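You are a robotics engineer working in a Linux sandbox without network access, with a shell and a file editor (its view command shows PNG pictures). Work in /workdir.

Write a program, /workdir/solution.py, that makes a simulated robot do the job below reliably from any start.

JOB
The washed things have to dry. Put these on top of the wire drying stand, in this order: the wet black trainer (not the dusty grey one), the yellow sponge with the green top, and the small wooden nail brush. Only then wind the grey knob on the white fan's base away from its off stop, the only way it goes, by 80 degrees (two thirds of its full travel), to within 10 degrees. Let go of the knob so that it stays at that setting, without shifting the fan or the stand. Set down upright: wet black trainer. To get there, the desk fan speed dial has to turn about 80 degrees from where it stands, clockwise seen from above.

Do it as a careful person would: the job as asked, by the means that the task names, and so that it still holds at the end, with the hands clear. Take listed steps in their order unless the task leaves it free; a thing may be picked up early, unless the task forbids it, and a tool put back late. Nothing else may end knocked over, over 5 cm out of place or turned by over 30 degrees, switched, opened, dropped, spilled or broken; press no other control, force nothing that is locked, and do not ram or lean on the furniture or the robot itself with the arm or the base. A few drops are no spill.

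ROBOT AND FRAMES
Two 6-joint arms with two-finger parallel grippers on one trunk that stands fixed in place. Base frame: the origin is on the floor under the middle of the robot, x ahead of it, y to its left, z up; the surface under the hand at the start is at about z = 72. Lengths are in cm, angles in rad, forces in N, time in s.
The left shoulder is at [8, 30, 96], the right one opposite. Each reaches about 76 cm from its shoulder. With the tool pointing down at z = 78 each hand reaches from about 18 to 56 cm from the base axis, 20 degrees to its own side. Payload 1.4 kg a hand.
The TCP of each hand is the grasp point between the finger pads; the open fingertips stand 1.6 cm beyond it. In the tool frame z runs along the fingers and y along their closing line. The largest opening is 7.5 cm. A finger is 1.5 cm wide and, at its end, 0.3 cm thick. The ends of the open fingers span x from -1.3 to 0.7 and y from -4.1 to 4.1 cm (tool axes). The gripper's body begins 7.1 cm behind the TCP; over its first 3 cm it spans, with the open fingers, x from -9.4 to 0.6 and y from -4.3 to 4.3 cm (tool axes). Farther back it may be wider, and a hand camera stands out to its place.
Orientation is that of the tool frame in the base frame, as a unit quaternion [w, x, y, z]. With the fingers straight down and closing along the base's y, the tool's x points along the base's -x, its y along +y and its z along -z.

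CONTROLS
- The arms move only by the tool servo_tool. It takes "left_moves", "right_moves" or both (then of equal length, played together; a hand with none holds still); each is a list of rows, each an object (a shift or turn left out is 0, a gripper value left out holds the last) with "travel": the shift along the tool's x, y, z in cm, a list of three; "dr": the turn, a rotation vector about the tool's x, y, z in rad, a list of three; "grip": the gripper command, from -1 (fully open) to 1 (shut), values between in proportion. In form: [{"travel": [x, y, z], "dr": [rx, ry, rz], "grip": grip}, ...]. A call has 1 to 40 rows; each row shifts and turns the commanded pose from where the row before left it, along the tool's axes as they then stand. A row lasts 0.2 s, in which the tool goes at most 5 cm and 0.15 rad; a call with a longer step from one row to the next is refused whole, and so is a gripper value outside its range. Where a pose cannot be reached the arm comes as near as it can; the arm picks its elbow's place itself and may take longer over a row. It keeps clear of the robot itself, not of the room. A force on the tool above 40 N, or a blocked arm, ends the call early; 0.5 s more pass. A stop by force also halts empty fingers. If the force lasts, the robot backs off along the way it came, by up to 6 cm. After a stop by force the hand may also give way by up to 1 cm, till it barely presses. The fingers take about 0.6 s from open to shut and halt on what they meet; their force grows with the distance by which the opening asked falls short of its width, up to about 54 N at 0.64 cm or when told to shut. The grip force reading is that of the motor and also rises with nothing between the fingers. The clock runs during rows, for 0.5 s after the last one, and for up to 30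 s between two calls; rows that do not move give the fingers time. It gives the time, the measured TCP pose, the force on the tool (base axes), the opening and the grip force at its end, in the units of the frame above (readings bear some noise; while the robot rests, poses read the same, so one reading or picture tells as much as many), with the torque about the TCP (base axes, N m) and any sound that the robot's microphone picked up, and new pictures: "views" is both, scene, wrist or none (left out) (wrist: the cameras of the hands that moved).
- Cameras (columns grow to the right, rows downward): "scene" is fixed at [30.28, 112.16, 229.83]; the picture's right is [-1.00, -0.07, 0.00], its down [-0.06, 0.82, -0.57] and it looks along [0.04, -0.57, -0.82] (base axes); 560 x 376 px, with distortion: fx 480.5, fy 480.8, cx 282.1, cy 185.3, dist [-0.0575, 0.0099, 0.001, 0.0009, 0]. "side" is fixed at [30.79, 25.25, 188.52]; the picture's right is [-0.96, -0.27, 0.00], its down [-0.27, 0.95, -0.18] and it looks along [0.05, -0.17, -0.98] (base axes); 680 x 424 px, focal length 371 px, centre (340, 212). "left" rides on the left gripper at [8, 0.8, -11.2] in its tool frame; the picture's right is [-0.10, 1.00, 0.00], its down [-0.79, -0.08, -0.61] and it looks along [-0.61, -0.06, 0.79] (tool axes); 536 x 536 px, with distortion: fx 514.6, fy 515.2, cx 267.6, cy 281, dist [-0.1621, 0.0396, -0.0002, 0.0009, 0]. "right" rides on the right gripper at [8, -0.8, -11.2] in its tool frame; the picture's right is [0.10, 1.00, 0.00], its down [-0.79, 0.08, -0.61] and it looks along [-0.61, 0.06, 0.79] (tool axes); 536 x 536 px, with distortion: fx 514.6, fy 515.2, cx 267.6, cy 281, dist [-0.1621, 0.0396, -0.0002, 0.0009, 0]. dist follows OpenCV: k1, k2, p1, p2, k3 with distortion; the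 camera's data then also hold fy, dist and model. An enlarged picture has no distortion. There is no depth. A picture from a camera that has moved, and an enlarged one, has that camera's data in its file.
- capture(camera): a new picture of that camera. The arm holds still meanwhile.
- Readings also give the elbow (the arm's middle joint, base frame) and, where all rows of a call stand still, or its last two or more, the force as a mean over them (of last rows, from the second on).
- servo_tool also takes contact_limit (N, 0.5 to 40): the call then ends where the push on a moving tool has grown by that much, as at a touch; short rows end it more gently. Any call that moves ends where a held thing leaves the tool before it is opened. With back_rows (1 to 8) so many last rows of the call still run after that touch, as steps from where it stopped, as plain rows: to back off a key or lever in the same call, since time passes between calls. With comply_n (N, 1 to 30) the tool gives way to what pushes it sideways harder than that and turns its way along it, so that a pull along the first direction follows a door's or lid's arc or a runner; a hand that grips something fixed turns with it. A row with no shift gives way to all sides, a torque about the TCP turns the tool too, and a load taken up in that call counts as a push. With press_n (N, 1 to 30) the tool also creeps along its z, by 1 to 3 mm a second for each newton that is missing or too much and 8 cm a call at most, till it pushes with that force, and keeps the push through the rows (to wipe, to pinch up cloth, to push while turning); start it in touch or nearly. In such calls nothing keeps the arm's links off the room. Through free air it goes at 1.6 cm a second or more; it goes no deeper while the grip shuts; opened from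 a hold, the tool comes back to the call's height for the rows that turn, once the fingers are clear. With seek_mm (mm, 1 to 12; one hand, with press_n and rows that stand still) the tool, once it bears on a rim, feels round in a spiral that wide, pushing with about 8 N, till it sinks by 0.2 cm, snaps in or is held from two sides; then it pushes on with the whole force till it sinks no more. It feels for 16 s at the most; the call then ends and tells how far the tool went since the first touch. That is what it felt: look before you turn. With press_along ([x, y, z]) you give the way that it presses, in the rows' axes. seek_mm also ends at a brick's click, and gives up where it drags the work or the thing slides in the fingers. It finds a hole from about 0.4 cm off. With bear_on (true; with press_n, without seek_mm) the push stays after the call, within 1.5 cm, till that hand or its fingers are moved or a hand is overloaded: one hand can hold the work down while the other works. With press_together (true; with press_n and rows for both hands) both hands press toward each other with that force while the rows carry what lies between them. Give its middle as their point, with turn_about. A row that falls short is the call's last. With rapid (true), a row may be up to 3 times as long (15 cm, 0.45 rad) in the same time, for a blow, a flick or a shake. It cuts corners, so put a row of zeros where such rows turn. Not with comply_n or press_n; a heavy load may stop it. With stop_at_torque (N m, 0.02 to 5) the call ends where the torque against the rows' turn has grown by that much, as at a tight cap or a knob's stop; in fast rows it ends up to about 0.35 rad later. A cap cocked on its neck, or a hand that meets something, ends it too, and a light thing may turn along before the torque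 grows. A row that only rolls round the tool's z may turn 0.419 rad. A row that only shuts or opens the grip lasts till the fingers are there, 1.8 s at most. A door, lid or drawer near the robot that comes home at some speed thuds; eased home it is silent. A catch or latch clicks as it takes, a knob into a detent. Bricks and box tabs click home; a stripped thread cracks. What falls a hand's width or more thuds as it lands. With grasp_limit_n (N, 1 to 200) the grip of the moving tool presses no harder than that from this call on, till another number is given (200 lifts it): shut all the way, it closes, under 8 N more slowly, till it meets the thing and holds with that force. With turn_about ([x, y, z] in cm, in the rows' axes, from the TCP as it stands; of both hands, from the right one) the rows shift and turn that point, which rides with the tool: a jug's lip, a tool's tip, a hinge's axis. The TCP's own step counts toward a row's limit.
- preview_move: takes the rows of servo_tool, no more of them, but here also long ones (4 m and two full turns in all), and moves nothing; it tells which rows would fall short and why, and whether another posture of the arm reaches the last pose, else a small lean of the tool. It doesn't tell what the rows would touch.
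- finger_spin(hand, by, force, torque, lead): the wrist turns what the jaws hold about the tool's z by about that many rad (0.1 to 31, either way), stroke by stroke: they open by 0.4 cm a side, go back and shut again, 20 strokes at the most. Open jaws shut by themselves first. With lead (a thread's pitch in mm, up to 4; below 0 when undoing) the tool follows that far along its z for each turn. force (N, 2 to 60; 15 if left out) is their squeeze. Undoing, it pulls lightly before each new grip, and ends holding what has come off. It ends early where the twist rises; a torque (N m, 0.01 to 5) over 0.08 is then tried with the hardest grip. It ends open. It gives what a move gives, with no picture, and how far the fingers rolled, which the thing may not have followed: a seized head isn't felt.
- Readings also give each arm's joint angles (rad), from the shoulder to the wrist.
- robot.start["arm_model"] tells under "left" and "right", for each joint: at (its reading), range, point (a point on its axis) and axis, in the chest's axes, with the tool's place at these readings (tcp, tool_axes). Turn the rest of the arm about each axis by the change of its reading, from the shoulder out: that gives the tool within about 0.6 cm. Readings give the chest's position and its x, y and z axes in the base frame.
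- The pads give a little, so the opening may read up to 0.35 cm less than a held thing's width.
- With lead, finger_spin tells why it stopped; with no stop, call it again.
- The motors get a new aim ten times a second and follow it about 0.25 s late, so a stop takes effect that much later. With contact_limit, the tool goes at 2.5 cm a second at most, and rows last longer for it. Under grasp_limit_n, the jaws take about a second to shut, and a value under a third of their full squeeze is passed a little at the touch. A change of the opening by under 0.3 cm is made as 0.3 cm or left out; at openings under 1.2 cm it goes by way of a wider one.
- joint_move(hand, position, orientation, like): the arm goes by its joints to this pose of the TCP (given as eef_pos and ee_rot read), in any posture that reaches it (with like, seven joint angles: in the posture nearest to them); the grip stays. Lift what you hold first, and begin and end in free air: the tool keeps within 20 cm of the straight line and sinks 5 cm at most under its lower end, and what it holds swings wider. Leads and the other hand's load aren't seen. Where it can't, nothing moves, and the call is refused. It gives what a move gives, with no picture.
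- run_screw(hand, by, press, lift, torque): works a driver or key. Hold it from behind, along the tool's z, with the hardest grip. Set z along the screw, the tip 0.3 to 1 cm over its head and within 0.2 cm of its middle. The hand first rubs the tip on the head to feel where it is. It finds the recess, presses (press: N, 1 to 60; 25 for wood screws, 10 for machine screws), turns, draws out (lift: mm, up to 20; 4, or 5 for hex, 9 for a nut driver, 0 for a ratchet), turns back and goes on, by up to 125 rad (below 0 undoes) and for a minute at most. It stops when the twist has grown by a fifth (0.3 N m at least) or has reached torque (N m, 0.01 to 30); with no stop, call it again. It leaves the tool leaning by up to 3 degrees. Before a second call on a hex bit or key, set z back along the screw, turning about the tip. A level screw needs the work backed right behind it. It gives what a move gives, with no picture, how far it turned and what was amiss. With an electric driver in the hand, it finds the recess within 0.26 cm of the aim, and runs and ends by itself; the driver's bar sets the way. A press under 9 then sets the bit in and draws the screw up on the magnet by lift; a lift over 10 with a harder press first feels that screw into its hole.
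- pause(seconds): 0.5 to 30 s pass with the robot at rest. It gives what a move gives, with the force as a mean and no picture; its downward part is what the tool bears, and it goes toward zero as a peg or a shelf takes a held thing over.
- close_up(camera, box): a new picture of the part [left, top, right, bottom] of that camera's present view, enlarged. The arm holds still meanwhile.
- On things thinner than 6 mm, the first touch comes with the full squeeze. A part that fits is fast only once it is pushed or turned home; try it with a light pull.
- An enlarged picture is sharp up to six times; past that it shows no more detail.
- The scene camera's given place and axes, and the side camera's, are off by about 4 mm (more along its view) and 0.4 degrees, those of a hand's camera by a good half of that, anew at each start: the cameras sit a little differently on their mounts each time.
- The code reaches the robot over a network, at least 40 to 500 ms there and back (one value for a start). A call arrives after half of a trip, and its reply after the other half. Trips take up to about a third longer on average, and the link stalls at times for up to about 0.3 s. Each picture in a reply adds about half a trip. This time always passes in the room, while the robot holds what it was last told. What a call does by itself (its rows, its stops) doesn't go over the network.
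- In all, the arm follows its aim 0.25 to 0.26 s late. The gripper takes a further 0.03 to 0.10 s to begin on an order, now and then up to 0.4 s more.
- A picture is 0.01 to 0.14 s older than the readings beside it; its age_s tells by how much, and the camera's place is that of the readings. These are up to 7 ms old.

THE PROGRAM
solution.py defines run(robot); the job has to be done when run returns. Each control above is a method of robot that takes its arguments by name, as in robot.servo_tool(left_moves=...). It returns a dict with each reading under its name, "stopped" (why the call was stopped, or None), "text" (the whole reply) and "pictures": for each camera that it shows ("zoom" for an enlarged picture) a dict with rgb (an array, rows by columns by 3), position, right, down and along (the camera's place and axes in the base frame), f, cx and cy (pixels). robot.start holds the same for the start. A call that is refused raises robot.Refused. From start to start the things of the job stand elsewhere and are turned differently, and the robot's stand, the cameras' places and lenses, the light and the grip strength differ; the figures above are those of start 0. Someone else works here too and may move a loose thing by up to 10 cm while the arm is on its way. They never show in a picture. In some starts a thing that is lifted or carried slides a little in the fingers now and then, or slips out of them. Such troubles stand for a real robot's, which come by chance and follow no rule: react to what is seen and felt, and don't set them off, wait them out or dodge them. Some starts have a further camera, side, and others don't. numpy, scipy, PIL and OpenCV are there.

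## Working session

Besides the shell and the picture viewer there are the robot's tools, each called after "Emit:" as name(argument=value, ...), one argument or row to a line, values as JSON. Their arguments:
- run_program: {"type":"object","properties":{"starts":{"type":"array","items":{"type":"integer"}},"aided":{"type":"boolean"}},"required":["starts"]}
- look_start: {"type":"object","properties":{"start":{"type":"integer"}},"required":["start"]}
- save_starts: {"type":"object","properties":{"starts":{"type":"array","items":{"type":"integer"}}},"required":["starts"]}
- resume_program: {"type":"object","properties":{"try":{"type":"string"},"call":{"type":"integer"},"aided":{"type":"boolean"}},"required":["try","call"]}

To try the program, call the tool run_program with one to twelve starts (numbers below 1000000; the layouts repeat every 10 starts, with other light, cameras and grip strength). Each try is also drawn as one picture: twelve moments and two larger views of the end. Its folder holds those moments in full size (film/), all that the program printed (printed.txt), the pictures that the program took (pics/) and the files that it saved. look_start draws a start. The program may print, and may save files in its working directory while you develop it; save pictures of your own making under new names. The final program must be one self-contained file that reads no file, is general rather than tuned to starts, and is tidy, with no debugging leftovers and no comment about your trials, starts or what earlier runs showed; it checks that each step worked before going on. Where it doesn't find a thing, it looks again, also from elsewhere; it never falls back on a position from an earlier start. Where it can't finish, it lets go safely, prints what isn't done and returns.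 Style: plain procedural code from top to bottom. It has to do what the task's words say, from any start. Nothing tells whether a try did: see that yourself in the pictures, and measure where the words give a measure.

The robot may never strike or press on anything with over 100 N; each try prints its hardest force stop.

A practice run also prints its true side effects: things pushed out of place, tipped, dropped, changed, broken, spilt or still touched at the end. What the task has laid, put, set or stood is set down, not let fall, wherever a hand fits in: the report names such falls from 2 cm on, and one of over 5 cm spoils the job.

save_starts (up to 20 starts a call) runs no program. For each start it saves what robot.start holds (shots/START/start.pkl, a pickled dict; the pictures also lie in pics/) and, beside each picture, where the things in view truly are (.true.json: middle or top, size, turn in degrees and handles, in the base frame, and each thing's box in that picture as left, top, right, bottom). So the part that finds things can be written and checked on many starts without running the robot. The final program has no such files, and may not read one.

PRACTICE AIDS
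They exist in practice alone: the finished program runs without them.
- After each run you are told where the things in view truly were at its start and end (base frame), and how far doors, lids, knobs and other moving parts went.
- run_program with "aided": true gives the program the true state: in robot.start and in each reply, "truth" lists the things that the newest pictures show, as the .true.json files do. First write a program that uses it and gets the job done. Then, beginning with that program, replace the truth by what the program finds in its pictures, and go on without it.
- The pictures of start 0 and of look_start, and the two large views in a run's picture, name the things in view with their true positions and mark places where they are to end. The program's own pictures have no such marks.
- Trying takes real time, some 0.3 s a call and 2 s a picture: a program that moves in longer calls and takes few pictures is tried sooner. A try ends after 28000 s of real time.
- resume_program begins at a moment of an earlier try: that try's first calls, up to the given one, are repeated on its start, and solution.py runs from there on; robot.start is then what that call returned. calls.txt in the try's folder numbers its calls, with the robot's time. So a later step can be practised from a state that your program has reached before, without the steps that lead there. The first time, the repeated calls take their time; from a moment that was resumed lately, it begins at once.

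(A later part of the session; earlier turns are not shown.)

```bash
cd /workdir && cat src/3_vision.py
```

```text
# ---------------------------------------------------------------- seeing

COLOURS = ["table", "white", "charcoal", "black", "yellow", "green", "bristle", "wood", "wires",
           "rod", "casing", "cage", "blades", "spot", "grey", "pointer", "dark"]
KEY_COLOURS = {"trainer": ["charcoal"], "collar": ["charcoal"], "toe": ["charcoal"],
               "sponge": ["green", "yellow"], "brush": ["wood"], "stand": ["wires"],
               "fan": ["white"], "foot": ["white"], "knob": ["grey"], "profile": ["dark"],
               "fingers": ["dark"], "open fingers": ["dark"]}
KEY_HEIGHTS = {"trainer": 5, "sponge": 3, "brush": 3, "stand": 12.6, "fan": 1.5}
HEADINGS = {"trainer": range(0, 360, 45), "sponge": range(0, 180, 45), "brush": range(0, 180, 45),
            "stand": range(0, 180, 45), "fan": range(-120, 121, 20)}
RESTING_ROLLS = {"trainer": (0, 100, -100), "sponge": (0, 180, 90, -90), "brush": (0, 180, 90, -90)}
PART_OF = {"foot": "fan", "knob": "fan", "profile": "fan", "fingers": "fan",
           "collar": "trainer", "toe": "trainer"}
FAIR, GOOD = 0.35, 0.5  # Qualities of a fit: enough to go by, and enough to stop searching.
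FAINT = ["bristle", "casing", "cage", "blades"]
RANGE = (20, 76), (-48, 62)  # The spans of x and y in which the hands can work.
VIEW_RADII = {"trainer": 24, "collar": 10, "toe": 11, "sponge": 14, "brush": 14, "stand": 32,
              "fan": 32, "foot": 14, "knob": 2.8}


def project(picture, points):
    """Where points lie in a picture, lens distortion included."""
    offset = points - picture["position"]
    depth = np.maximum(offset @ picture["along"], 1e-3)
    x, y = offset @ picture["right"] / depth, offset @ picture["down"] / depth
    k1, k2, p1, p2, k3 = picture.get("dist", np.zeros(5))
    r2 = np.minimum(x * x + y * y, 1.2)
    gain = 1 + r2 * (k1 + r2 * (k2 + r2 * k3))
    x, y = (x * gain + 2 * p1 * x * y + p2 * (r2 + 2 * x * x),
            y * gain + 2 * p2 * x * y + p1 * (r2 + 2 * y * y))
    return np.stack([picture["cx"] + picture["f"] * x,
                     picture["cy"] + picture.get("fy", picture["f"]) * y], -1)


def fill(view, image, points, value):
    """Paint the outline of a convex solid into an image of this view."""
    seen = (points - view.position) @ view.lens
    pixels = (16 * seen[:, :2] / np.maximum(seen[:, 2:], 1.0)).astype(np.int32)
    if seen[:, 2].max() > 1:
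        cv2.fillConvexPoly(image, cv2.convexHull(pixels), value, shift=4)


def ground(view, height):
    """The point at this height that each pixel of the view looks at."""
    depth = (height - view.position[2]) / np.minimum(view.rays[..., 2:], -1e-3)
    return view.position + view.rays * depth


def within(points, xs, ys):
    x, y = points[..., 0], points[..., 1]
    return (x > xs[0]) & (x < xs[1]) & (y > ys[0]) & (y < ys[1])


def blur(image, width):
    return cv2.GaussianBlur(image, (0, 0), width)


def disc(radius):
    return cv2.getStructuringElement(cv2.MORPH_ELLIPSE, (2 * max(1, round(radius)) + 1,) * 2)


def hull_of(mask):
    """The convex hull of a mask, less its specks."""
    hull = cv2.morphologyEx(np.uint8(mask), cv2.MORPH_OPEN, disc(4))
    if hull.any():
        cv2.fillConvexPoly(hull, cv2.convexHull(cv2.findNonZero(hull)), 1)
    return hull


def robot_mask(world, view):
    mask = np.zeros(view.rays.shape[:2], np.uint8)
    for hand in SHOULDERS:
        at, opening = station(world, hand), world.readings[hand + "_grip_width"]
        if np.linalg.norm(at[:3] - view.position) < 15:
            own = np.zeros_like(mask)
            for part in [PALM, *finger_parts(opening)]:
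                fill(view, own, apply(tool_place(at), part), 1)
            mask |= cv2.dilate(own, disc(0.018 * view.focal))
            continue
        balls, links = hand_balls(opening), arm_posture(hand, at[None])[0][0]
        centres = np.vstack([apply(tool_place(at), balls[:, :3]), links])
        radii = np.pad(balls[:, 3] + 1.3, (0, len(links)), constant_values=5.5)
        for centre, radius in zip(centres, radii):
            if (centre - view.position) @ view.axes[2] > 10:
                fill(view, mask, centre + radius * unit(np.arange(12) * 30 * DEG) @ view.axes, 1)
    if world.held:
        carried = tool_place(station(world, world.held.hand)) @ world.held.in_hand
        fill(view, mask, apply(carried, 1.2 * CORNERS[world.held.name]), 1)
    if ((TRUNK - view.position) @ view.axes[2]).min() > 10:
        fill(view, mask, TRUNK, 1)
    return mask


def things_mask(world, view, names):
    mask = np.zeros(view.valid.shape, np.uint8)
    for name in names:
        if (world.places[name][:3, 3] - view.position) @ view.axes[2] > 5:
            for _, part in MODELS[name]:
                fill(view, mask, apply(world.places[name], part), 1)
    return cv2.dilate(mask, disc(0.6 * view.scale)) > 0


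def grade_colours(world, view, rgb):
    """For each colour, how much each pixel looks like it (-1 to 1), judged against the table."""
    def above(value, limit, width):
        return np.clip((value - limit) / width, -1, 1)

    def every(*grades):
        return np.min(grades, 0)

    logs = np.log(blur(rgb, 0.8) + 6)
    tones = np.dstack([logs[..., 0] - logs[..., 1], logs[..., 2] - logs[..., 1], logs[..., 1]])
    bare = view.valid & within(ground(view, TABLE_Z), (24, 75), (-42, 70))
    bare &= ~things_mask(world, view, world.places.keys() - {"stand"})
    samples = tones[bare if bare.sum() > 200 else view.valid]
    pinkness = samples[:, 0] + samples[:, 1]
    reference = np.median(samples[pinkness >= np.percentile(pinkness, 45)], 0)
    red, blue, light = np.moveaxis(tones - reference, -1, 0)

    pink = red + blue + 0.08 * light
    table = every(above(pink, -0.17, 0.06), above(blue, -0.15, 0.07), above(-red, -0.25, 0.1))
    white = every(above(light, 0.45, 0.2), above(-red, 0.05, 0.05), above(blue, -0.2, 0.08))
    wood = every(above(light, 0.15, 0.2), above(-blue, 0.13, 0.08),
                 above(blue, -0.5, 0.1), above(red + 0.2 * light, -0.15, 0.08))
    wood = np.maximum(wood, above(rgb[..., 1], 243, 6).clip(-1, 0.7))  # It may be overexposed.
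    wood = np.minimum(wood, 0.25 + hull_of(view.valid & (table > 0.5)))  # The room has wood, too.
    sharp = np.log(rgb[..., 1] + 6)
    thin = cv2.morphologyEx(sharp, cv2.MORPH_TOPHAT, disc(0.6 * view.scale))
    mesh = cv2.morphologyEx(thin, cv2.MORPH_CLOSE, disc(1.1 * view.scale))
    mesh = np.log(cv2.morphologyEx(mesh, cv2.MORPH_OPEN, disc(1.1 * view.scale)) + 0.02)
    wires = above(mesh - np.percentile(mesh[view.valid], 35), 0.5, 0.3)
    rough = blur(abs(sharp - blur(sharp, 1.2)), 0.2 * view.scale)
    rough = cv2.dilate(cv2.erode(rough, disc(0.7 * view.scale)), disc(0.3 * view.scale))
    spot = cv2.morphologyEx(light, cv2.MORPH_BLACKHAT, disc(2.3 * view.scale))
    sky = cv2.dilate(above(blue - red, 0.42, 0.1), disc(1.0 * view.scale))
    shade = np.log(rgb.max(-1) + 6)
    view.light = light
    view.tones = tones - reference #DEV
    view.reference = reference #DEV
    return {
        "table": table,
        "white": white,
        "charcoal": every(above(-pink, 0.17, 0.06), above(-light, -0.5, 0.15),
                          above(red, -0.46, 0.06), above(blue, -0.24, 0.06)),
        "black": above(-light, 1.15, 0.4),
        "yellow": every(above(-blue, 0.3, 0.12), above(-pink, 0.35, 0.12), above(red, -0.4, 0.1)),
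        "green": every(above(-red, 0.36, 0.12), above(-blue, 0.12, 0.08)),
        "bristle": np.maximum(0.3 * above(-light, 0.4, 0.25),
                              every(0.7 * above(rough, 0.03, 0.02), 0.4 - table)),
        "wood": wood,
        "wires": wires,
        "rod": wires + 3 * above(thin, 0.3, 0.3) + 2,
        "casing": 0.3 * white,
        "cage": 0.1 * np.maximum(wires, white),
        "blades": 0.1 * np.maximum(wires, white) + 0.4 * (sky + 1),
        "spot": 4 * every(above(spot, 0.42, 0.2), above(light + spot, 0.5, 0.2)) + 3,
        "grey": above(-light, -np.percentile(light[view.valid], [4, 55]).mean(), 0.15),
        "pointer": 0 * light,
        "dark": above(blur(shade, 0.4 * view.scale), shade, 0.2),
    }


def make_view(world, picture, centre, radius, size=220):
    """Re-aim a picture at a ball of this radius, undistorted, with the robot masked out."""
    position = np.array(picture["position"], float)
    away = np.linalg.norm(centre - position)
    along = (centre - position) / away
    right = np.cross(picture["down"], along)
    right /= np.linalg.norm(right)
    axes = np.array([right, np.cross(along, right), along])
    scale, middle = size / 2 / radius, (size - 1) / 2
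    focal = scale * away
    rows, columns = (np.mgrid[:size, :size] - middle) / focal
    view = SimpleNamespace(position=position, axes=axes, scale=scale, focal=focal,
                           lens=axes.T @ [[focal, 0, 0], [0, focal, 0], [middle, middle, 1]],
                           rays=np.dstack([columns, rows, np.ones_like(rows)]) @ axes)
    pixels = project(picture, position + view.rays).astype(np.float32)
    height, width = picture["rgb"].shape[:2]
    view.valid = within(pixels, (1, width - 2), (1, height - 2)) & (robot_mask(world, view) == 0)
    if view.valid.sum() < 500:
        return None
    smooth = blur(picture["rgb"].astype(np.float32), 0.4 * picture["f"] / focal)
    view.rgb = cv2.remap(smooth, pixels, None, cv2.INTER_LINEAR, borderMode=cv2.BORDER_REPLICATE)
    grades = grade_colours(world, view, view.rgb)
    view.grades = np.array([0 * view.light] + [grades[colour] for colour in COLOURS], np.float32)
    return view


def grade_of(view, colours):
    return view.grades[[1 + COLOURS.index(colour) for colour in colours]].max(0)


def visible(world, view, name, place):
    """The pixels in which neither the robot nor another known thing stands before this one."""
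    def stands_before(other):
        if other == "stand":
            return place[2, 3] < STAND_Z - 4
        offset = (world.places[other] - place)[:3, 3]
        return name == "stand" or offset @ (view.position - place[:3, 3]) > 0

    others = world.places.keys() - {PART_OF.get(name, name)}
    return view.valid & ~things_mask(world, view, filter(stands_before, others))


def paint(view, name, place):
    """An image that holds, for each pixel, the colour of the model's part seen there."""
    labels = np.zeros(view.valid.shape, np.uint8)
    from_above = (view.position - place[:3, 3]) @ place[:3, 2] > 0
    for colour, part in MODELS[name][::1 if from_above else -1]:
        fill(view, labels, apply(place, part), 1 + COLOURS.index(colour))
    return labels


def fit(world, views, name, guesses, steps):
    """Move each guessed place until the model covers its colours; return the best and its quality.

    The quality (up to 1) tells how well the thing stands out from what lies around it.
    """
    views = list(filter(None, views))
    if not views:
        return guesses[0], 0.0
    masks = [visible(world, view, name, guesses[0]) for view in views]
    grades = [(view.grades * mask).ravel() for view, mask in zip(views, masks)]
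    pixels = np.arange(masks[0].size)
    steps = np.array(steps, float)

    def changed(guess, change):
        # Shifts go along the thing's own axes or, if all three are free, along those of the view.
        ways = views[0].axes if steps[:3].all() else turn(-UP * bearing(guess[:3, 0]))
        return nudged(guess, change[:3] @ ways, change[3:], middle_of(name, guess))

    def cover(guess, change):
        if (abs(change) > 4 * steps).any():
            return -1e9
        place = changed(guess, change)
        return sum(grade[paint(view, name, place).ravel() * np.intp(len(pixels)) + pixels].sum()
                   for view, grade in zip(views, grades))

    def settle(guess, change, share, trials):
        more, value = climb(lambda x: cover(guess, change + x), share * steps, trials)
        return value, guess, change + more

    found = [(0, guess, np.zeros(6)) for guess in guesses]
    for keep, share, trials in ((None, 1, 35), (3, -0.7, 100), (1, 0.4, 400), (1, -0.3, 400)):
        found = sorted((settle(*start, share, trials) for _, *start in found[:keep]),
                       key=lambda result: -result[0])
    place = changed(*found[0][1:])
    inner, outer, shown = [], [], 0.0
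    for view, mask in zip(views, masks):
        labels = paint(view, name, place)
        body = ~np.isin(labels, [0] + [1 + COLOURS.index(colour) for colour in FAINT])
        ring = (cv2.dilate(np.uint8(body), disc(2 * view.scale)) > 0) & (labels == 0) & mask
        inner.append(np.take_along_axis(view.grades, labels[None], 0)[0][body & mask])
        outer.append((grade_of(view, ["table"]) - grade_of(view, KEY_COLOURS[name]))[ring] / 2)
        shown = max(shown, len(inner[-1]) / max(1, body.sum()))
    inner, outer = np.concatenate(inner), np.concatenate(outer)
    if shown < 0.25 or len(outer) < 50:
        return place, 0.0
    return place, (inner.clip(-1, 1).mean() + outer.mean()) / 2


def fit_near(world, name, place, pictures, steps):
    """Fit a thing close to a given place."""
    views = [make_view(world, picture, middle_of(name, place), VIEW_RADII[name])
             for picture in pictures if picture]
    return fit(world, views, name, [place], steps)


def hunches(world, view, name, height, count):
    """The likeliest points for the thing's middle, at this height, within the arms' range."""
    points = ground(view, height)
    taken = things_mask(world, view, world.handled - {name})
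    grade = grade_of(view, KEY_COLOURS[name]) * (view.valid & ~taken)
    width = 0.17 * np.ptp(CORNERS[name][:, 1]) * view.scale
    around = (grade_of(view, ["table"]) - grade) * view.valid
    heat = blur(grade, width) + 0.4 * blur(around, 3 * width)
    heat[~(view.valid & within(points, *RANGE))] = -9
    for _ in range(count):
        peak = np.unravel_index(heat.argmax(), heat.shape)
        if heat[peak] > 0:
            yield points[peak]
        heat[np.linalg.norm(points - points[peak], axis=-1) < 0.45 * VIEW_RADII[name]] = -9


def fit_any_way(world, pictures, name, point):
    """Fit a thing that rests on about this point; once handled, it may also have fallen over.

    A place far from where it was last known to be is less likely, which lowers the quality.
    """
    centre = point + UP * (KEY_HEIGHTS[name] + 14 * (name == "fan"))
    views = [make_view(world, picture, centre, VIEW_RADII[name]) for picture in pictures]
    rolls = RESTING_ROLLS[name] if name in world.handled else [0]
    guesses = [resting(name, point, heading * DEG, roll * DEG)
               for heading in HEADINGS[name] for roll in rolls]
    place, quality = fit(world, views, name, guesses, [2, 2, 0, 0, 0, 0.3])
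    strayed = np.linalg.norm((place - world.places.get(name, place))[:2, 3])
    return place, quality * within(place[:3, 3], *RANGE) - 0.01 * np.clip(strayed - 12, 0, 25)


def dustiness(views, place):
    """How much lighter than a wet black one the upper of a trainer at this place looks."""
    upper = 1 + COLOURS.index("charcoal")
    tones = np.concatenate([view.light[view.valid & (paint(view, "trainer", place) == upper)]
                            for view in views])
    return np.clip(np.median(tones) + 0.3, 0, 0.5) if len(tones) else 0.5


def search(world, pictures, name):
    """Look for a thing in these pictures, on the table and, once handled, on the stand."""
    wide, points = [], []
    for picture in pictures:
        away = np.linalg.norm(picture["position"] - [48, 0, TABLE_Z])
        wide.append(make_view(world, picture, picture["position"] + away * picture["along"],
                              away * min(0.65, picture["cx"] / picture["f"]), 440))
    wide = list(filter(None, wide))
    for view, support in product(wide, (TABLE_Z, STAND_Z)):
        if support == TABLE_Z or name in world.handled:
            for point in hunches(world, view, name, support + KEY_HEIGHTS[name], 4):
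                point = np.array([*point[:2], support])
                if (all(np.linalg.norm(point - other) > 4 for other in points)
                        and (support == TABLE_Z or stand_margin(world, point) > -3)):
                    points.append(point)
    if not points:
        return None, 0.0
    fits = [fit_any_way(world, pictures, name, point) for point in points]
    best, quality = max(fits, key=lambda result: result[1])
    if name == "fan":
        # Its foot is round, so its heading only shows clearly once the foot has been found.
        return fit_any_way(world, pictures, name, best[:3, 3])
    if name == "trainer" and quality > GOOD:
        # Of two trainers, take the wet black one and not the dusty grey one.
        return max((result for result in fits if result[1] > GOOD),
                   key=lambda result: result[1] - dustiness(wide, result[0]))
    return best, quality
```

```bash
cd /workdir && cat src/4_plan.py
```

```text
# ---------------------------------------------------------------- planning

# Heights over a grip: where the hand arrives, turns straight down and is lined up.
HOVER, LOW, OVER = 8.5, 5.2, 3.8
# How far a thing may slide down in the fingers.
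SAG = {"trainer": 3.5, "sponge": 1.0, "brush": 1.0}
# Hand poses before the knob: distance back from it, height over the table, lean in degrees.
KNOB_GRIP = (0.45, 5.05, 65)
KNOB_ABOVE = (1.2, 5.6, 65)
KNOB_ENTRY = (3.6, 6.6, 64)
KNOB_NEAR = (5.0, 8.5, 45)
KNOB_FAR = (10.0, 12.5, 20)
# In tool axes: a hand's camera, and the direction in which the fingers hide least from it.
HAND_CAMERA = np.array([8.0, 0, -11.2])
CLEAR_SIGHT = np.array([-0.47, 0, 0.88])


def outermost(name):
    """A few points of the model that span nearly all of it."""
    reaches = CORNERS[name] / np.ptp(CORNERS[name], axis=0) @ block(*[(-1, 0, 1)] * 3).T
    return CORNERS[name][np.unique(reaches.argmax(0))]


def solids_of(name, place):
    if name == "stand":
        # Fingertips may go a little way under its top, between the legs and over their rails.
        ends, sides = ([14.7, 15.3], [-14.7, -15.3]), ([12.2, 12.8], [-12.2, -12.8])
        core = np.vstack([block([-15.3, 15.3], [-12.8, 12.8], [12.2, 12.8]),
                          block([-11, 11], [-8.5, 8.5], [0])])
        legs = [block(xs, ys, [0, 12.8]) for xs in ends for ys in sides]
        rails = [block(xs, [-12.8, 12.8], [0, 0.5]) for xs in ends]
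        return [apply(place, solid) for solid in [core, *legs, *rails]]
    if name == "fan":
        return [apply(place, part) for _, part in MODELS[name]]
    return [apply(place, outermost(name) * [1, 1, 1.2 if name == "trainer" else 1])]


def gap_meter(solids):
    """A function that gives the distance from points to the nearest of these convex solids."""
    faces = [np.unique(ConvexHull(solid).equations.round(3), axis=0) for solid in solids]

    def gap(points):
        columns = points.reshape(-1, 3).T
        gaps = [(planes[:, :3] @ columns + planes[:, 3:]).max(0) for planes in faces]
        return np.min(gaps, 0).reshape(points.shape[:-1])
    return gap


def obstacles(world, without=()):
    return gap_meter([TRUNK_ZONE] + [solid for name, place in world.places.items()
                                     if name not in without for solid in solids_of(name, place)])


def ball_gaps(gap, stations, balls):
    """Gap of each of the hand's balls at each station, to the obstacles and to the table."""
    points = stations[:, None, :3] + balls[:, :3] @ tool_axes(stations).transpose(0, 2, 1)
    return gap(points) - balls[:, 3], points[..., 2] - TABLE_Z - balls[:, 3]


def arm_gaps(gap, hand, stations):
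    links, spare = arm_posture(hand, stations)
    return gap(links[:, :5]) - 4.0, spare


def room(gap, hand, stations, balls):
    """The least gap between the obstacles and the hand or arm along a list of stations.

    Each entry of the list may also hold many stations: the result then holds as many gaps.
    """
    flat = np.reshape(stations, (-1, 6))
    gaps = np.hstack([ball_gaps(gap, flat, balls)[0], arm_gaps(gap, hand, flat)[0]])
    return gaps.min(1).reshape(np.shape(stations)[:-1]).min(0)


def load_balls(grip, sag=0.0):
    """The held thing, in tool axes, as balls of no size."""
    points = apply(grip.in_hand, outermost(grip.name)) - sag * UP @ tool_axes(grip.aligned)
    return np.pad(points, [(0, 0), (0, 1)])


def plan_path(world, hand, goal, balls, without=()):
    """Stations from where the hand is to the goal, by way of two points that keep it clear."""
    start, gap = station(world, hand), obstacles(world, without)

    def shortfalls(path):
        to_things, to_table = ball_gaps(gap, path, balls)
        to_arm, spare = arm_gaps(gap, hand, path)
        gaps = np.hstack([np.minimum(to_things, to_table + 1), to_arm, 2 + spare[:, None]])
        wanted = np.minimum(3.5, np.linspace(gaps[0], gaps[-1], len(path)).clip(0.5) + 1)
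        return (wanted - gaps).clip(0), gaps[1:-1].min()

    def path_by(vias):
        legs = [start, *vias, goal]
        return np.vstack([np.linspace(a, b, 9)[:-1] for a, b in zip(legs, legs[1:])] + [goal])

    def merit(vias):
        path = path_by(vias)
        length = np.linalg.norm(np.diff(path, axis=0) * [1, 1, 1, 15, 40, 25], axis=1).sum()
        return -(shortfalls(path)[0].max(1) ** 2).sum() - 0.05 * length

    top = max(start[2], goal[2])
    tries = [np.array([raised(a, top + rise - a[2]) for a in np.linspace(start, goal, 11)[picks]])
             for rise in (0, 5, 10, 16) for picks in ([0, 10], [3, 7], [0, 5], [5, 10])]
    vias = max(tries, key=merit)
    leaning = 0 if world.held else 0.2
    change, _ = climb(lambda x: merit(vias + x.reshape(2, 6)), [4, 4, 4, 0.3, 0, leaning] * 2, 300)
    vias = vias + change.reshape(2, 6)
    if shortfalls(route([start, *vias, goal], 1.0))[1] < -0.5:
        return None
    return [*vias, goal]


def trainer_grips(place):
    """One finger goes inside the collar. Both are rolled to match its wall, which leans inward."""
    leans, twists = (3, 12, 22, 28, 34, 40), range(-20, 21, 10)
    for side, way, lean, twist in product((1, -1), (1, -1), leans, twists):
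        heading = wrap(bearing(place[:3, 1] * side * way) - np.pi / 2)
        point = apply(place, [-5.45, 2.5 * side, 5.8]) - 0.075 * (32 - lean) * unit(heading)
        aligned = np.array([*point, heading, way * 8 * DEG, lean * DEG])
        yield SimpleNamespace(
            kind=(side, way, lean), station=aligned + [0, 0, 0, twist * DEG, 0, 0], aligned=aligned,
            width=0.9, opening=4.4, vaults=False, merit=-abs(lean - 27) / 15 - abs(twist) / 10)


def block_grips(name, place):
    """Grips across a block; in a tight place twisted, rolled aside or near its end.

    It may be set down with a little more or less lean, since it then swings level in the fingers.
    What lies on its side is held by the fingertips. What is upside down can make a vault
    if it is held by its near end with much lean.
    """
    corners = TOE_CAP if name == "trainer" else CORNERS[name]
    heights = apply(place, corners)[:, 2]
    middle = apply(place, (corners.min(0) + corners.max(0)) / 2)
    tilts = (0, -14, 14) if is_upright(place) else [0]
    if is_upside_down(place):
        middle[2], backs = heights.min() + 1.9, (0, 2.6)
    else:
        depth = 1.5 if is_upright(place) else 0.5
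        middle[2], backs = max(heights.min() + 2.3, heights.max() - depth), (0, 1.5, 3)
    for axis, width in zip(place[:3, :3].T, np.ptp(corners, axis=0)):
        if abs(axis[2]) > 0.7 or width > OPEN - 1:
            continue
        opening = min(OPEN, width + 2.6)
        twists = (0, -15, 15) if opening < OPEN else [0]
        rolls = (0, -15, 15, -28, 28) if opening < OPEN else (0, -18, 18)
        for way, lean, back, twist, roll, tilt in product(
                (1, -1), range(0, 50, 7), backs, twists, rolls, tilts):
            heading = wrap(bearing(axis * way) - np.pi / 2)
            square = np.array([*(middle - back * unit(heading)), heading, 0, lean * DEG])
            lower_finger = (opening / 2 + 0.3) * np.sin(abs(roll) * DEG)
            vaults = is_upside_down(place) and back > 0 and lean > 40 and not roll
            yield SimpleNamespace(
                kind=lean + tilt, width=width, opening=opening, vaults=vaults,
                station=backed(square + np.array([0, 0, 0, twist, roll, 0]) * DEG,
                               max(0, lower_finger - 0.65)),
                aligned=square + np.array([0, 0, 0, 0, roll / 2, tilt]) * DEG,
                merit=(lean / 6 if vaults else -((lean - 23) / 15) ** 2 - back ** 2 / 8)
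                - abs(twist) / 10 - abs(roll) / 7 - abs(tilt) / 7)


def clear_grips(world, name, without=()):
    """The grips that a hand can reach and has room for, best first; of each kind only the best.

    Closing fingers turn the thing into line with them: it is then held as from "aligned".
    """
    place, gap, best = world.places[name], obstacles(world, (name, *without)), {}
    by_collar = name == "trainer" and is_upright(place)
    grips = list(trainer_grips(place) if by_collar else block_grips(name, place))
    descents = np.array([backed(grip.station, height)
                         for height in (0, 2.5, LOW, HOVER) for grip in grips])
    to_hand = ball_gaps(gap, descents, hand_balls(max(grip.opening for grip in grips)))[0].min(1)
    for hand in SHOULDERS:
        to_arm, spares = arm_gaps(gap, hand, descents)
        clears = np.minimum(to_hand, to_arm.min(1)).reshape(4, -1).min(0)
        for grip, clear, spare in zip(grips, clears, spares.reshape(4, -1).min(0)):
            merit = grip.merit + 0.5 * min(spare, 3) + min(clear, 3) + 3 * min(clear - 1.5, 0)
            merit -= 2 * sum(distance(grip.station, failed) < 2 for failed in world.failed[hand])
            rival = best.get((hand, grip.kind))
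            if clear > -0.7 and spare > 0.5 and (not rival or merit > rival.merit):
                best[hand, grip.kind] = SimpleNamespace(**{
                    **vars(grip), "name": name, "hand": hand, "merit": merit, "clear": clear,
                    "in_hand": np.linalg.inv(tool_place(grip.aligned)) @ place})
    return sorted(best.values(), key=lambda grip: -grip.merit)[:16]


def spots_for(world, grips):
    """Ways to set a thing on the stand from these grips: the best for each place and direction."""
    name, stand = grips[0].name, world.places["stand"]
    grid = apply(stand, block(np.arange(-13.5, 14, 1.5), np.arange(-12, 13, 1.5), [0]))
    # Margins to the stand's edge: the least and an ample one for the rim, the least for the middle.
    least, ample, central = (-5, 1.0, 5) if name == "trainer" else (0, 2.5, 2.5)
    knob_hand = np.vstack([apply(tool_place(at), hand_balls(OPEN)[:, :3])
                           for at in knob_stations(world.places["fan"])])
    found = []
    for grip in grips:
        headings = bearing(stand[:3, 3] - SHOULDERS[grip.hand]) + np.arange(-80, 81, 10) * DEG
        spots = np.array([[*point, heading, *grip.aligned[4:]]
                          for point, heading in product(grid, headings)])
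        points = load_balls(grip)[:, :3] @ tool_axes(spots).transpose(0, 2, 1)
        spots[:, 2] = STAND_Z - points[..., 2].min(1)
        points += spots[:, None, :3]
        inside, middles = stand_margin(world, points).min(1), points.mean(1)
        spare = np.minimum(arm_posture(grip.hand, spots)[1],
                           arm_posture(grip.hand, raised(spots, SAG[name] + 4))[1])
        wires_crossed = np.ptp(points @ stand[:3, 0], axis=1) / 1.5
        to_knob_hand = np.linalg.norm(middles[:, None] - knob_hand, axis=-1).min(1)
        merits = (grip.merit + 2 * np.minimum(inside, ample) + np.minimum(spare, 2)
                  + np.minimum(wires_crossed, 4) + np.minimum(to_knob_hand - 11, 0))
        for later in THINGS[THINGS.index(name) + 1:]:
            # Leave room over what still lies on the table, in case that is moved toward the stand.
            apart = np.linalg.norm((points - world.places[later][:3, 3])[..., :2], axis=-1).min(1)
            merits += (0.25 if name == "trainer" else 0.1) * np.minimum(apart - 18, 0)
        usable = (inside > least) & (stand_margin(world, middles) > central) & (spare > 0.7)
        for i in np.flatnonzero(usable):
            cell = (*(middles[i, :2] // 2.8), spots[i, 3] // (30 * DEG))
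            found.append((merits[i], cell, grip, spots[i]))

    gap, best = obstacles(world, (name, "stand")), {}
    for merit, cell, grip, spot in sorted(found, key=lambda entry: -entry[0]):
        if cell not in best:
            balls = np.vstack([hand_balls(release_opening(grip)), load_balls(grip)])
            way_out = np.array([spot, backed(spot, LOW), backed(spot, HOVER)])
            clear = room(gap, grip.hand, way_out, balls)
            best[cell] = clear > 0.7 and SimpleNamespace(
                grip=grip, station=spot, place=tool_place(spot) @ grip.in_hand,
                merit=merit + crowding(clear),
                balls=np.vstack([np.column_stack([apply(tool_place(at), balls[:, :3]), balls[:, 3]])
                                 for at in (spot, way_out[2], grip.station)]))
    return list(filter(None, best.values()))


def release_opening(grip):
    return min(grip.opening, grip.width + (3.5 if grip.name == "trainer" else 1.5))


def crowding(gap):
    return np.minimum(gap - 3, 0) - 20 * (gap < 0.7)


def plan_spot(world, grips):
    """Choose a grip and a spot on the stand that also leave room for the things still to come."""
    first = THINGS.index(grips[0].name)
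    choices = [spots_for(world, grips)]
    if not choices[0]:
        return None
    for later in range(first + 1, len(THINGS)):
        grips = clear_grips(world, THINGS[later], without=THINGS[first:later])
        choices.append(grips and spots_for(world, grips))
    choices = list(filter(None, choices))

    def conflicts(earlier, later):
        gap = gap_meter(solids_of(earlier[0].grip.name, np.eye(4)))
        balls = np.array([spot.balls for spot in later], np.float32)
        return np.array([crowding((gap(apply(np.linalg.inv(spot.place), balls[..., :3]))
                                   - balls[..., 3]).min(1)) for spot in earlier])

    merits = [np.array([spot.merit for spot in spots]) for spots in choices]
    if len(choices) == 2:
        merits[0] += (conflicts(*choices) + merits[1]).max(1)
    if len(choices) == 3:
        rest = conflicts(*choices[1:]) + merits[1][:, None] + merits[2]
        merits[0] += [(rest + second[:, None] + third).max() for second, third in
                      zip(conflicts(choices[0], choices[1]), conflicts(choices[0], choices[2]))]
    return choices[0][merits[0].argmax()]


def vault(start):
    """Stations that swing the hand over the lower end of what it holds, till that lies flat."""
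    x, y, z, heading, roll, lean = start.T
    radius = z - TABLE_Z - 0.6
    return [np.stack([x + radius * np.sin(angle) * np.cos(heading),
                      y + radius * np.sin(angle) * np.sin(heading),
                      TABLE_Z + 2.2 + (radius - 2.2) * np.cos(angle),
                      heading, roll, lean * np.cos(0.75 * angle)], -1)
            for angle in np.array([0, 20, 45, 70, 90]) * DEG]


def plan_righting(world, grips):
    """Choose a grip and a free spot on the table, for what can't go on the stand as it lies.

    From its side it is rolled over an edge, from upside down it is stood on end for a vault.
    Otherwise it is only brought to where there is more room, a small thing toward the other hand.
    """
    name, found = grips[0].name, []
    gap = obstacles(world, [name])
    for grip in grips:
        rise = (tool_place(grip.aligned) @ grip.in_hand)[2, 2]
        rolls = (70, -70, 77, -77, 84, -84) if name == "trainer" else (60, -60)
        turns = product(rolls if abs(rise) < 0.8 else [0], [-98 * grip.vaults])
        spots = np.array([[x, y, 0, heading * DEG, roll * DEG, grip.aligned[5] + pitch * DEG]
                          for x, y, heading, (roll, pitch) in product(
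                              range(34, 60, 5), range(-35, 50, 5), range(-120, 121, 20), turns)])
        axes = tool_axes(spots)
        points = spots[:, None, :3] + load_balls(grip)[:, :3] @ axes.transpose(0, 2, 1)
        spots[:, 2] = TABLE_Z - points[..., 2].min(1)
        drawn_out = spots - np.pad(9 * axes[..., 2], [(0, 0), (0, 3)])
        ways = np.array([raised(spots, 8), *(vault(spots) if grip.vaults else [spots, drawn_out])])
        spare = np.min([arm_posture(grip.hand, way)[1] for way in ways], 0)
        gains = axes[:, 2] @ grip.in_hand[:3, 2] - rise
        picks = (spare > 0.7) & (gains > -0.3) & within(points, (31, 66), (-38, 55)).all(1)
        if picks.any():
            balls = np.vstack([hand_balls(release_opening(grip)), load_balls(grip)])
            clear = room(gap, grip.hand, ways[:, picks], balls)
            askew = abs(wrap(spots[:, 3] - bearing(spots[:, :3] - SHOULDERS[grip.hand])))
            merits = (grip.merit + np.minimum(spare, 3) - 3 * askew
                      + gains * (30 if name == "trainer" else 8))[picks]
            merits += 0.7 * np.minimum(clear, 9)
            if rise > 0.8 and name != "trainer":
                merits -= 0.2 * spots[picks, 1] * np.sign(SHOULDERS[grip.hand][1])
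            found += [SimpleNamespace(grip=grip, station=spot, merit=merit)
                      for spot, merit in zip(spots[picks][clear > 2], merits[clear > 2])]
    return max(found, key=lambda spot: spot.merit, default=None)


def plan_outlook(world, point):
    """A hand and a station from which its camera has this point well in view."""
    gap, best, best_merit = obstacles(world), None, -np.inf
    for hand, lean, away, swing in product(SHOULDERS, (-15, 0, 15, 30), (44, 38, 32), (0, -30, 30)):
        at = np.array([0, 0, 0, bearing(point - SHOULDERS[hand]) + swing * DEG, 0, lean * DEG])
        at[:3] = point - apply(tool_place(at), HAND_CAMERA + away * CLEAR_SIGHT)
        merit = away / 4 - lean / 15 - abs(swing) / 30
        if (merit > best_merit and at[0] < 42 and at[2] > STAND_Z + 6
                and arm_posture(hand, at[None])[1] > 1
                and room(gap, hand, at[None], hand_balls(OPEN)) > 3):
            best, best_merit = (hand, at), merit
    return best


def knob_station(fan, back, height, lean, swing=0.0):
    """The hand before the knob, pointing at it from so many degrees of swing off the fan's axis."""
    spot = KNOB - back * unit(swing * DEG) + height * UP
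    return station_of(fan @ tool_place(np.array([*spot, swing * DEG, 0, lean * DEG])))


def knob_stations(fan):
    return [knob_station(fan, *KNOB_GRIP, swing) for swing in (-12, 12)] + [
        knob_station(fan, *KNOB_NEAR), knob_station(fan, *KNOB_FAR)]
```

```bash
cd /workdir && cat src/5_motion.py src/dev.py; cat x_slipb.py x_res.py build.sh sm.sh
```

```text
# ---------------------------------------------------------------- moving and looking

def call(world, control, **arguments):
    reply = getattr(world.robot, control)(**arguments)
    if "time_s" in reply:
        world.readings = reply
    return reply


def station(world, hand):
    w, x, y, z = world.readings[hand + "_ee_rot"]
    axes = Rotation.from_quat([x, y, z, w]).as_matrix()
    return station_of(place_at(world.readings[hand + "_eef_pos"], axes))


def follow(world, hand, stations, step, **options):
    """Give the hand the steps between these stations; return why it was stopped, if it was."""
    path = route(stations, step)
    axes = tool_axes(path)
    rows = [{"travel": (shift @ a).tolist(),
             "dr": Rotation.from_matrix(a.T @ b).as_rotvec().tolist()}
            for shift, a, b in zip(np.diff(path[:, :3], axis=0), axes, axes[1:])]
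    for first in range(0, len(rows), 40):
        reply = call(world, "servo_tool", **{hand + "_moves": rows[first:first + 40]}, **options)
        if reply["stopped"]:
            return reply["stopped"]
    return None


def move(world, hand, goals, step=3.0, **options):
    return follow(world, hand, [station(world, hand), *goals], step, **options)


def reach(world, hand, goals, step=3.0, slack=0.3, **options):
    """Move, then take up what the soft joints have left undone."""
    stopped = move(world, hand, goals, step, **options)
    for _ in range(2):
        error = goals[-1] - station(world, hand)
        if stopped or max(np.linalg.norm(error[:3]), 12 * np.linalg.norm(error[3:])) < slack:
            break
        stopped = move(world, hand, goals[-1:], 1.0, **options)
    return stopped


def set_fingers(world, hand, opening, **options):
    """Open or shut the fingers; return the opening that they come to."""
    row = {"grip": float(np.clip(1 - 2 * opening / OPEN, -1, 1))}
    return call(world, "servo_tool", **{hand + "_moves": [row]}, **options)[hand + "_grip_width"]


def press_down(world, hand, depth):
    """Let the hand sink, by about depth at most, till it or what it holds bears on something."""
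    heights = [station(world, hand)[2]]
    for count in (20, *[8] * int(depth)):
        down = (-UP @ tool_axes(station(world, hand))).tolist()
        reply = call(world, "servo_tool", **{hand + "_moves": [{"travel": [0, 0, 0]}] * count},
                     press_n=3, press_along=down)
        heights.append(station(world, hand)[2])
        if reply["stopped"] or heights[-2] - heights[-1] < 0.5 or heights[0] - heights[-1] > depth:
            break


def ease_off(world, hand):
    """Take the push back, or the soft arm would spring forward when the fingers open."""
    height = station(world, hand)[2]
    for _ in range(6):
        if station(world, hand)[2] < height + 0.2:
            move(world, hand, [raised(station(world, hand), 0.5)])


def travel(world, hand, goal, slack=0.25, without=()):
    """Go to a station along a clear path; return whether the hand got there."""
    balls = hand_balls(world.readings[hand + "_grip_width"])
    if world.held:
        balls = np.vstack([balls, load_balls(world.held, SAG[world.held.name])])
    path = plan_path(world, hand, goal, balls, without)
    if path is None or reach(world, hand, path, 2.0 if world.held else 3.0, slack):
        return False
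    return np.linalg.norm((station(world, hand) - goal)[:3]) < 1.5 + slack


def park(world, but=None):
    for hand, goal in PARKED.items():
        if hand != but and np.linalg.norm((station(world, hand) - goal)[:3]) > 4:
            travel(world, hand, goal, slack=3)


def snap(world, camera, centre=None, radius=None):
    """A picture from this camera, enlarged around a ball if one is given; None if out of view."""
    if centre is None:
        return call(world, "capture", camera=camera)["pictures"][camera]
    whole = snap(world, camera) if camera in SHOULDERS else world.robot.start["pictures"][camera]
    pixels = project(whole, centre + radius * np.vstack([np.eye(3), -np.eye(3)]))
    size = whole["rgb"].shape[1::-1]
    low, high = np.clip([pixels.min(0), pixels.max(0)], 0, size).astype(int)
    if (high - low).min() < 16:
        return None
    box = [*low.tolist(), *high.tolist()]
    return call(world, "close_up", camera=camera, box=box)["pictures"]["zoom"]


def fixed_pictures(world, *ball):
    return [snap(world, camera, *ball) for camera in world.robot.start["pictures"]
            if camera not in SHOULDERS]


def outlooks(world, near, fixed):
    """Pictures from the fixed cameras, then from the hands all over the table, nearest first."""
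    park(world)
    if fixed:
        yield None, fixed_pictures(world)
    points = sorted(block([31, 50], [-32, -11, 11, 33], [TABLE_Z]),
                    key=lambda point: np.linalg.norm(point - near))
    for point in [near, *points]:
        hand, at = plan_outlook(world, point) or (None, None)
        if hand:
            park(world, but=hand)
            set_fingers(world, hand, OPEN)
            if travel(world, hand, at, slack=3):
                yield hand, [snap(world, hand)]


def find(world, names, fixed=True):
    """Locate these things anew, looking from one place after another till each is seen well."""
    known = [middle_of(name, world.places[name]) for name in names if name in world.places]
    straight_ahead = np.array([35, 0, TABLE_Z])
    qualities = dict.fromkeys(names, FAIR)
    for hand, pictures in outlooks(world, known[0] if known else straight_ahead, fixed):
        for name in names:
            if qualities[name] < GOOD:
                place, quality = search(world, pictures, name)
                if name == "brush" and name in world.handled and not hand:
                    quality = min(quality, GOOD - 0.1)  # From afar its bristles don't show.
                if quality > qualities[name]:
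                    world.places[name], qualities[name] = place, quality
        if min(qualities.values()) >= GOOD:
            break
    park(world)
    for name in names:
        if qualities[name] == FAIR:
            raise Unfinished(f"the {name} was not found")
        if fixed and (name == "trainer" or name in world.handled):
            # The fixed cameras tell best where it lies, if they see it at all.
            look_again(world, name)
        if name == "brush" and name in world.handled:
            look_along(world, name)
            if fixed:
                look_again(world, name)


def look_along(world, name):
    """See from just over a thing which side it lies on; from aside, the bristles may be hidden."""
    grips = clear_grips(world, name)
    if not grips:
        return
    hand, corners = grips[0].hand, apply(world.places[name], CORNERS[name])
    under = np.array([*corners.mean(0)[:2], corners[:, 2].min()])
    set_fingers(world, hand, OPEN)
    if travel(world, hand, backed(grips[0].station, HOVER), slack=0.8):
        place, quality = fit_any_way(world, [snap(world, hand)], name, under)
        log('   along q %.2f'%quality,place[:3,3].round(1),place[:3,2].round(1),_err(name,place)) #DEV
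        if quality > 0.22:
            world.places[name] = place
    park(world)


def look_again(world, name, hand=None, steps=(1.5, 1.5, 0, 0, 0, 0.15), least=FAIR):
    """Fit a thing near its last place, with a hand's camera or else with the fixed ones.

    If it is seen, note its place and return how far off it was; if not, return infinity.
    """
    old, model = world.places[name], name
    if hand and name == "trainer":
        # From so close only one end shows, and it hardly tells how far off it is.
        model = "collar" if is_upright(old) else "toe"
        steps, least = (0.9, 0.8, 0.05, 0, 0, 0), least - 0.1
    elif hand and name == "brush" and is_upside_down(old):
        steps, least = (0.2, 0.8, 0, 0, 0, 0.05), least - 0.2  # The bristles hide most of the wood.
    ball = middle_of(name, old), VIEW_RADII[name]
    pictures = [snap(world, hand)] if hand else fixed_pictures(world, *ball)
    place, quality = fit_near(world, model, old, pictures, steps)
    if quality < least:
        return np.inf
    world.places[name] = place
    return shifted_by(name, old, place)


def camera_error(world, hand, view, fingers):
    """How far from their reading the fingers seem to lie; the same holds for what is near them."""
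    tool, everywhere = tool_place(station(world, hand)), SimpleNamespace(**vars(view))
    everywhere.valid = np.ones_like(view.valid)
    seen, _ = fit(world, [everywhere], fingers, [tool], (0.25, 0.25, 0.25, 0, 0, 0))
    return (seen - tool)[:3, 3]


def check_on(world, name):
    """Whether a thing has stayed where it was, as far as the fixed cameras can tell."""
    old = world.places[name]
    pictures = fixed_pictures(world, middle_of(name, old), VIEW_RADII[name])
    place, quality = fit_near(world, name, old, pictures, (2.5, 2.5, 0, 0, 0, 0.1))
    if name in THINGS and quality and quality < FAIR:
        place, quality = search(world, fixed_pictures(world), name)
    if quality < GOOD + 0.1 or shifted_by(name, old, place) < 1.5:
        return True
    world.places[name] = place
    return False




# ================= DEV HARNESS
import pickle as _pk, time as _tm, traceback as _tb
_LOG=open('log.txt','w'); _T={}; _REC=[]; _IMS=[]; _S={'pic':None}
def log(*a): print(*a,file=_LOG,flush=True)
_KEY={'toe':'wet trainer','profile':'desk fan speed dial','fingers':'-','open fingers':'-','collar':'wet trainer','trainer':'wet trainer','brush':'nail brush','stand':'wire drying stand','sponge':'sponge','fan':'desk fan speed dial','knob':'desk fan speed dial','foot':'desk fan speed dial'}
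def _true(n):
    T=_T; t=T.get(_KEY[n])
    if t is None: return None
    if n=='sponge': c=np.array(t['corners'])[:,:2]; D=(c[:,None]-c).reshape(-1,2); d=np.linalg.norm(D,axis=1); yaw=bearing(D[abs(d-9).argmin()]) if abs(d-9).min()<abs(d-6).min()+.1 else bearing(D[abs(d-6).argmin()])+np.pi/2; z=t['centre'][2]-1.6
    elif n in('fan','knob','foot','profile'): yaw=(T.get('desk fan',{'yaw':-129})['yaw']+90)*DEG-(n in('knob','profile'))*t['now']*DEG; z=72
    else: yaw=t.get('yaw',0)*DEG; z=t['foot_top_z'][0]
    return place_at(np.array([*t['centre'][:2],z])+6*unit(yaw)*(n in('fan','foot')),turn(UP*yaw))
def _err(n,P):
    Q=_true(n)
    if Q is None or P is None: return ''
    return 'err %s tilt %s'%(np.r_[(P-Q)[:3,3],wrap(bearing(P[:3,0])-bearing(Q[:3,0]),2*np.pi if n in('trainer','collar','fan','knob','foot') else np.pi)/DEG].round(1),_T[_KEY[n]].get('tilt'))
np.set_printoptions(suppress=True)
def _st(s): return ' '.join('%.1f'%v for v in np.r_[s[:3],s[3:]/DEG])
_call=call
def call(world,control,**a):
    r=_call(world,control,**a)
    for t in r.get('truth',[]):
        if 'centre' in t:
            o=_T.get(t['name'])
            if o and t['name'] in _KEY.values() and (np.linalg.norm(np.subtract(o['centre'],t['centre']))>.09 or abs(o.get('now',0)-t.get('now',0))>.4): log('      truth',t['name'],t['centre'],t.get('yaw',''),t.get('tilt',''),t.get('now',''))
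            _T[t['name']]=t
    if control=='servo_tool':
        h='left' if 'left_moves' in a else 'right'; rows=a[h+'_moves']
        log('%6.1f'%r['time_s'],h[0],'n%d'%len(rows),('grip %.2f'%rows[0]['grip']) if 'grip' in rows[0] else 'PRESS' if 'press_n' in a else '',_st(station(world,h)),'w',r[h+'_grip_width'],'F',np.round(r[h+'_wrist_force']).astype(int),('STOP '+r['stopped'][:75]) if r['stopped'] else '',r.get('sound',''))
    elif r.get('pictures'):
        for k,p in r['pictures'].items():
            p=dict(p); p['jpg']=cv2.imencode('.png' if a.get('camera') in SHOULDERS else '.jpg',p.pop('rgb'))[1]
            _REC.append(dict(camera=a.get('camera'),key=k,pic=p,T=dict(_T),places=dict(world.places),held=world.held and dict(vars(world.held)),r={k:v for k,v in world.readings.items() if k not in('pictures','truth','text','arm_model')}))
    return r
_fit=fit
def fit(world,views,name,guesses,*a,**k):
    P,q=_fit(world,views,name,guesses,*a,**k)
    if len(guesses)==1 or name=='knob':
        log('   fit',name,'#%d'%(len(_REC)-1),'q %.2f'%q,'up',(P[:2,2]/DEG).round(0),'moved %.1f'%shifted_by(name,guesses[0],P),_err(name,P))
        for v in filter(None,views):
            im=np.clip(v.rgb[:,:,::-1]*1.3,0,255).astype(np.uint8); im[~v.valid]//=2
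            im[cv2.morphologyEx(paint(v,name,P),cv2.MORPH_GRADIENT,np.ones((2,2),np.uint8))>0]=(0,255,0)
            im=cv2.resize(im,(220,220)); cv2.putText(im,'%d %s %.2f'%(len(_REC)-1,name,q),(2,12),0,.45,(0,255,255)); _IMS.append(im)
    return P,q
_search=search
def search(world,pictures,name,*a,**k):
    P,q=_search(world,pictures,name,*a,**k); log('   search',name,'#%d'%(len(_REC)-1),'q %.2f'%q,P is not None and (P[:3,3].round(1),P[:3,2].round(1)),_err(name,P)); return P,q
_plan_spot=plan_spot
def plan_spot(world,grips,*a,**k):
    s=_plan_spot(world,grips,*a,**k); log('== plan',grips[0].name,s and (s.grip.hand,_st(s.grip.station),'%.1f'%s.grip.merit,'->',_st(s.station),'%.1f'%s.merit)); return s
_plan_righting=plan_righting
def plan_righting(world,grips,*a,**k):
    s=_plan_righting(world,grips,*a,**k); log('== plan',grips[0].name,'RIGHTING',s and (s.grip.hand,_st(s.grip.station),'%.1f'%s.grip.merit,'->',_st(s.station),'%.1f'%s.merit)); return s
_plan_path=plan_path
def plan_path(world,hand,goal,*a,**k):
    p=_plan_path(world,hand,goal,*a,**k); log('   path',' > '.join(_st(s) for s in p) if p else 'NONE to '+_st(goal)); return p
_read_knob=read_knob
def read_knob(world,*a):
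    r=_read_knob(world,*a); log('   READ %.1f true %s'%(r,_T.get(_KEY['knob'],{}).get('now'))); return r
_run=run
def run(robot):
    for t in robot.start.get('truth',[]):
        if 'centre' in t: _T[t['name']]=t
    t0=_tm.process_time()
    try: _run(robot)
    except Exception: log(_tb.format_exc()); print(_tb.format_exc()[-600:])
    log('cpu',_tm.process_time()-t0); _pk.dump(_REC,open('rec.pkl','wb'))
    if _IMS:
        while len(_IMS)%8: _IMS.append(0*_IMS[0])
        cv2.imwrite('fits.jpg',np.vstack([np.hstack(_IMS[i:i+8]) for i in range(0,len(_IMS),8)]))
# emulate one slip-out: thing and share of the carry chosen by the network delay / start picture
_set_down=set_on_stand; _SL={}
def set_on_stand(world,spot):
    held=world.held
    if not _SL:
        rng=np.random.default_rng(int(world.robot.start['pictures']['scene']['rgb'].sum())); _SL.update(name=SLIP or THINGS[rng.integers(3)],share=rng.uniform(.1,.9),done=False)
    if held.name==_SL['name'] and not _SL['done']:
        _SL['done']=True; hand=held.hand
        balls=np.vstack([hand_balls(world.readings[hand+'_grip_width']),load_balls(held,SAG[held.name])])
        path=route([station(world,hand),*plan_path(world,hand,raised(spot.station,SAG[held.name]+3.7),balls)],2.0)
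        move(world,hand,list(path[1:max(2,int(len(path)*_SL['share']))]),2.5)
        set_fingers(world,hand,held.width+1.5); call(world,'pause',seconds=1); set_fingers(world,hand,0)
        t=_T[_KEY[held.name]]; print('SLIP',held.name,'%.2f'%_SL['share'],_st(station(world,hand)),'->',t['centre'],t.get('tilt',''),t.get('top_z',''))
        log('SLIP')
        if not still_held(world): return False
    return _set_down(world,spot)
def set_knob(world,by): pass
SLIP='brush'
# resume harness: re-find everything, then put the first missing thing on the stand
def run(robot):
    st=robot.start
    world = SimpleNamespace(robot=robot, readings=st, places={}, held=None, handled=set(), failed={hand: [] for hand in SHOULDERS})
    st['pictures']={c:call(world,'capture',camera=c)['pictures'][c] for c in('scene','side')}
    world.readings=st
    for n in ('fan','stand'): world.places[n]=_true(n)
    for n in THINGS[:2]: world.places[n]=_true(n); world.handled.add(n)
    world.handled.add('brush'); world.places['brush']=place_at([30,0,72],np.eye(3)); find(world,['brush'])
    put_on_stand(world,'brush')
#!/bin/bash
# build.sh dev [extra.py] | final
cd /workdir
if [ "$1" = final ]; then cat src/[1-9]_*.py | grep -v '#DEV' > solution.py
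else cat src/[1-9]_*.py $2 src/dev.py > solution.py; fi
python3 -c "import ast;ast.parse(open('solution.py').read())" && wc -l solution.py
for d in runs/$1*; do echo -n "${d#runs/}: "; awk '/fit foot/{exit} 1' $d/log.txt | grep -E "== plan|STOP|grip 1.00|thud|search|NONE|Error" | awk '/== plan/{printf "%s%s ", substr($3,1,2), ($4=="None"?"-NONE":"")} /search/{printf "s%s%s ", substr($2,1,1), substr($5,2)} /grip 1.00/{printf "(%s) ", $13} /left the/{printf "LEFT "} /STOP/{printf "STOP "} /thud/{printf "THUD "} /path NONE/{printf "NOPATH "} /Error/{printf "ERROR "}'; grep READ $d/log.txt | awk '{printf "|%s/%s", $2,$4}'; echo; done
```

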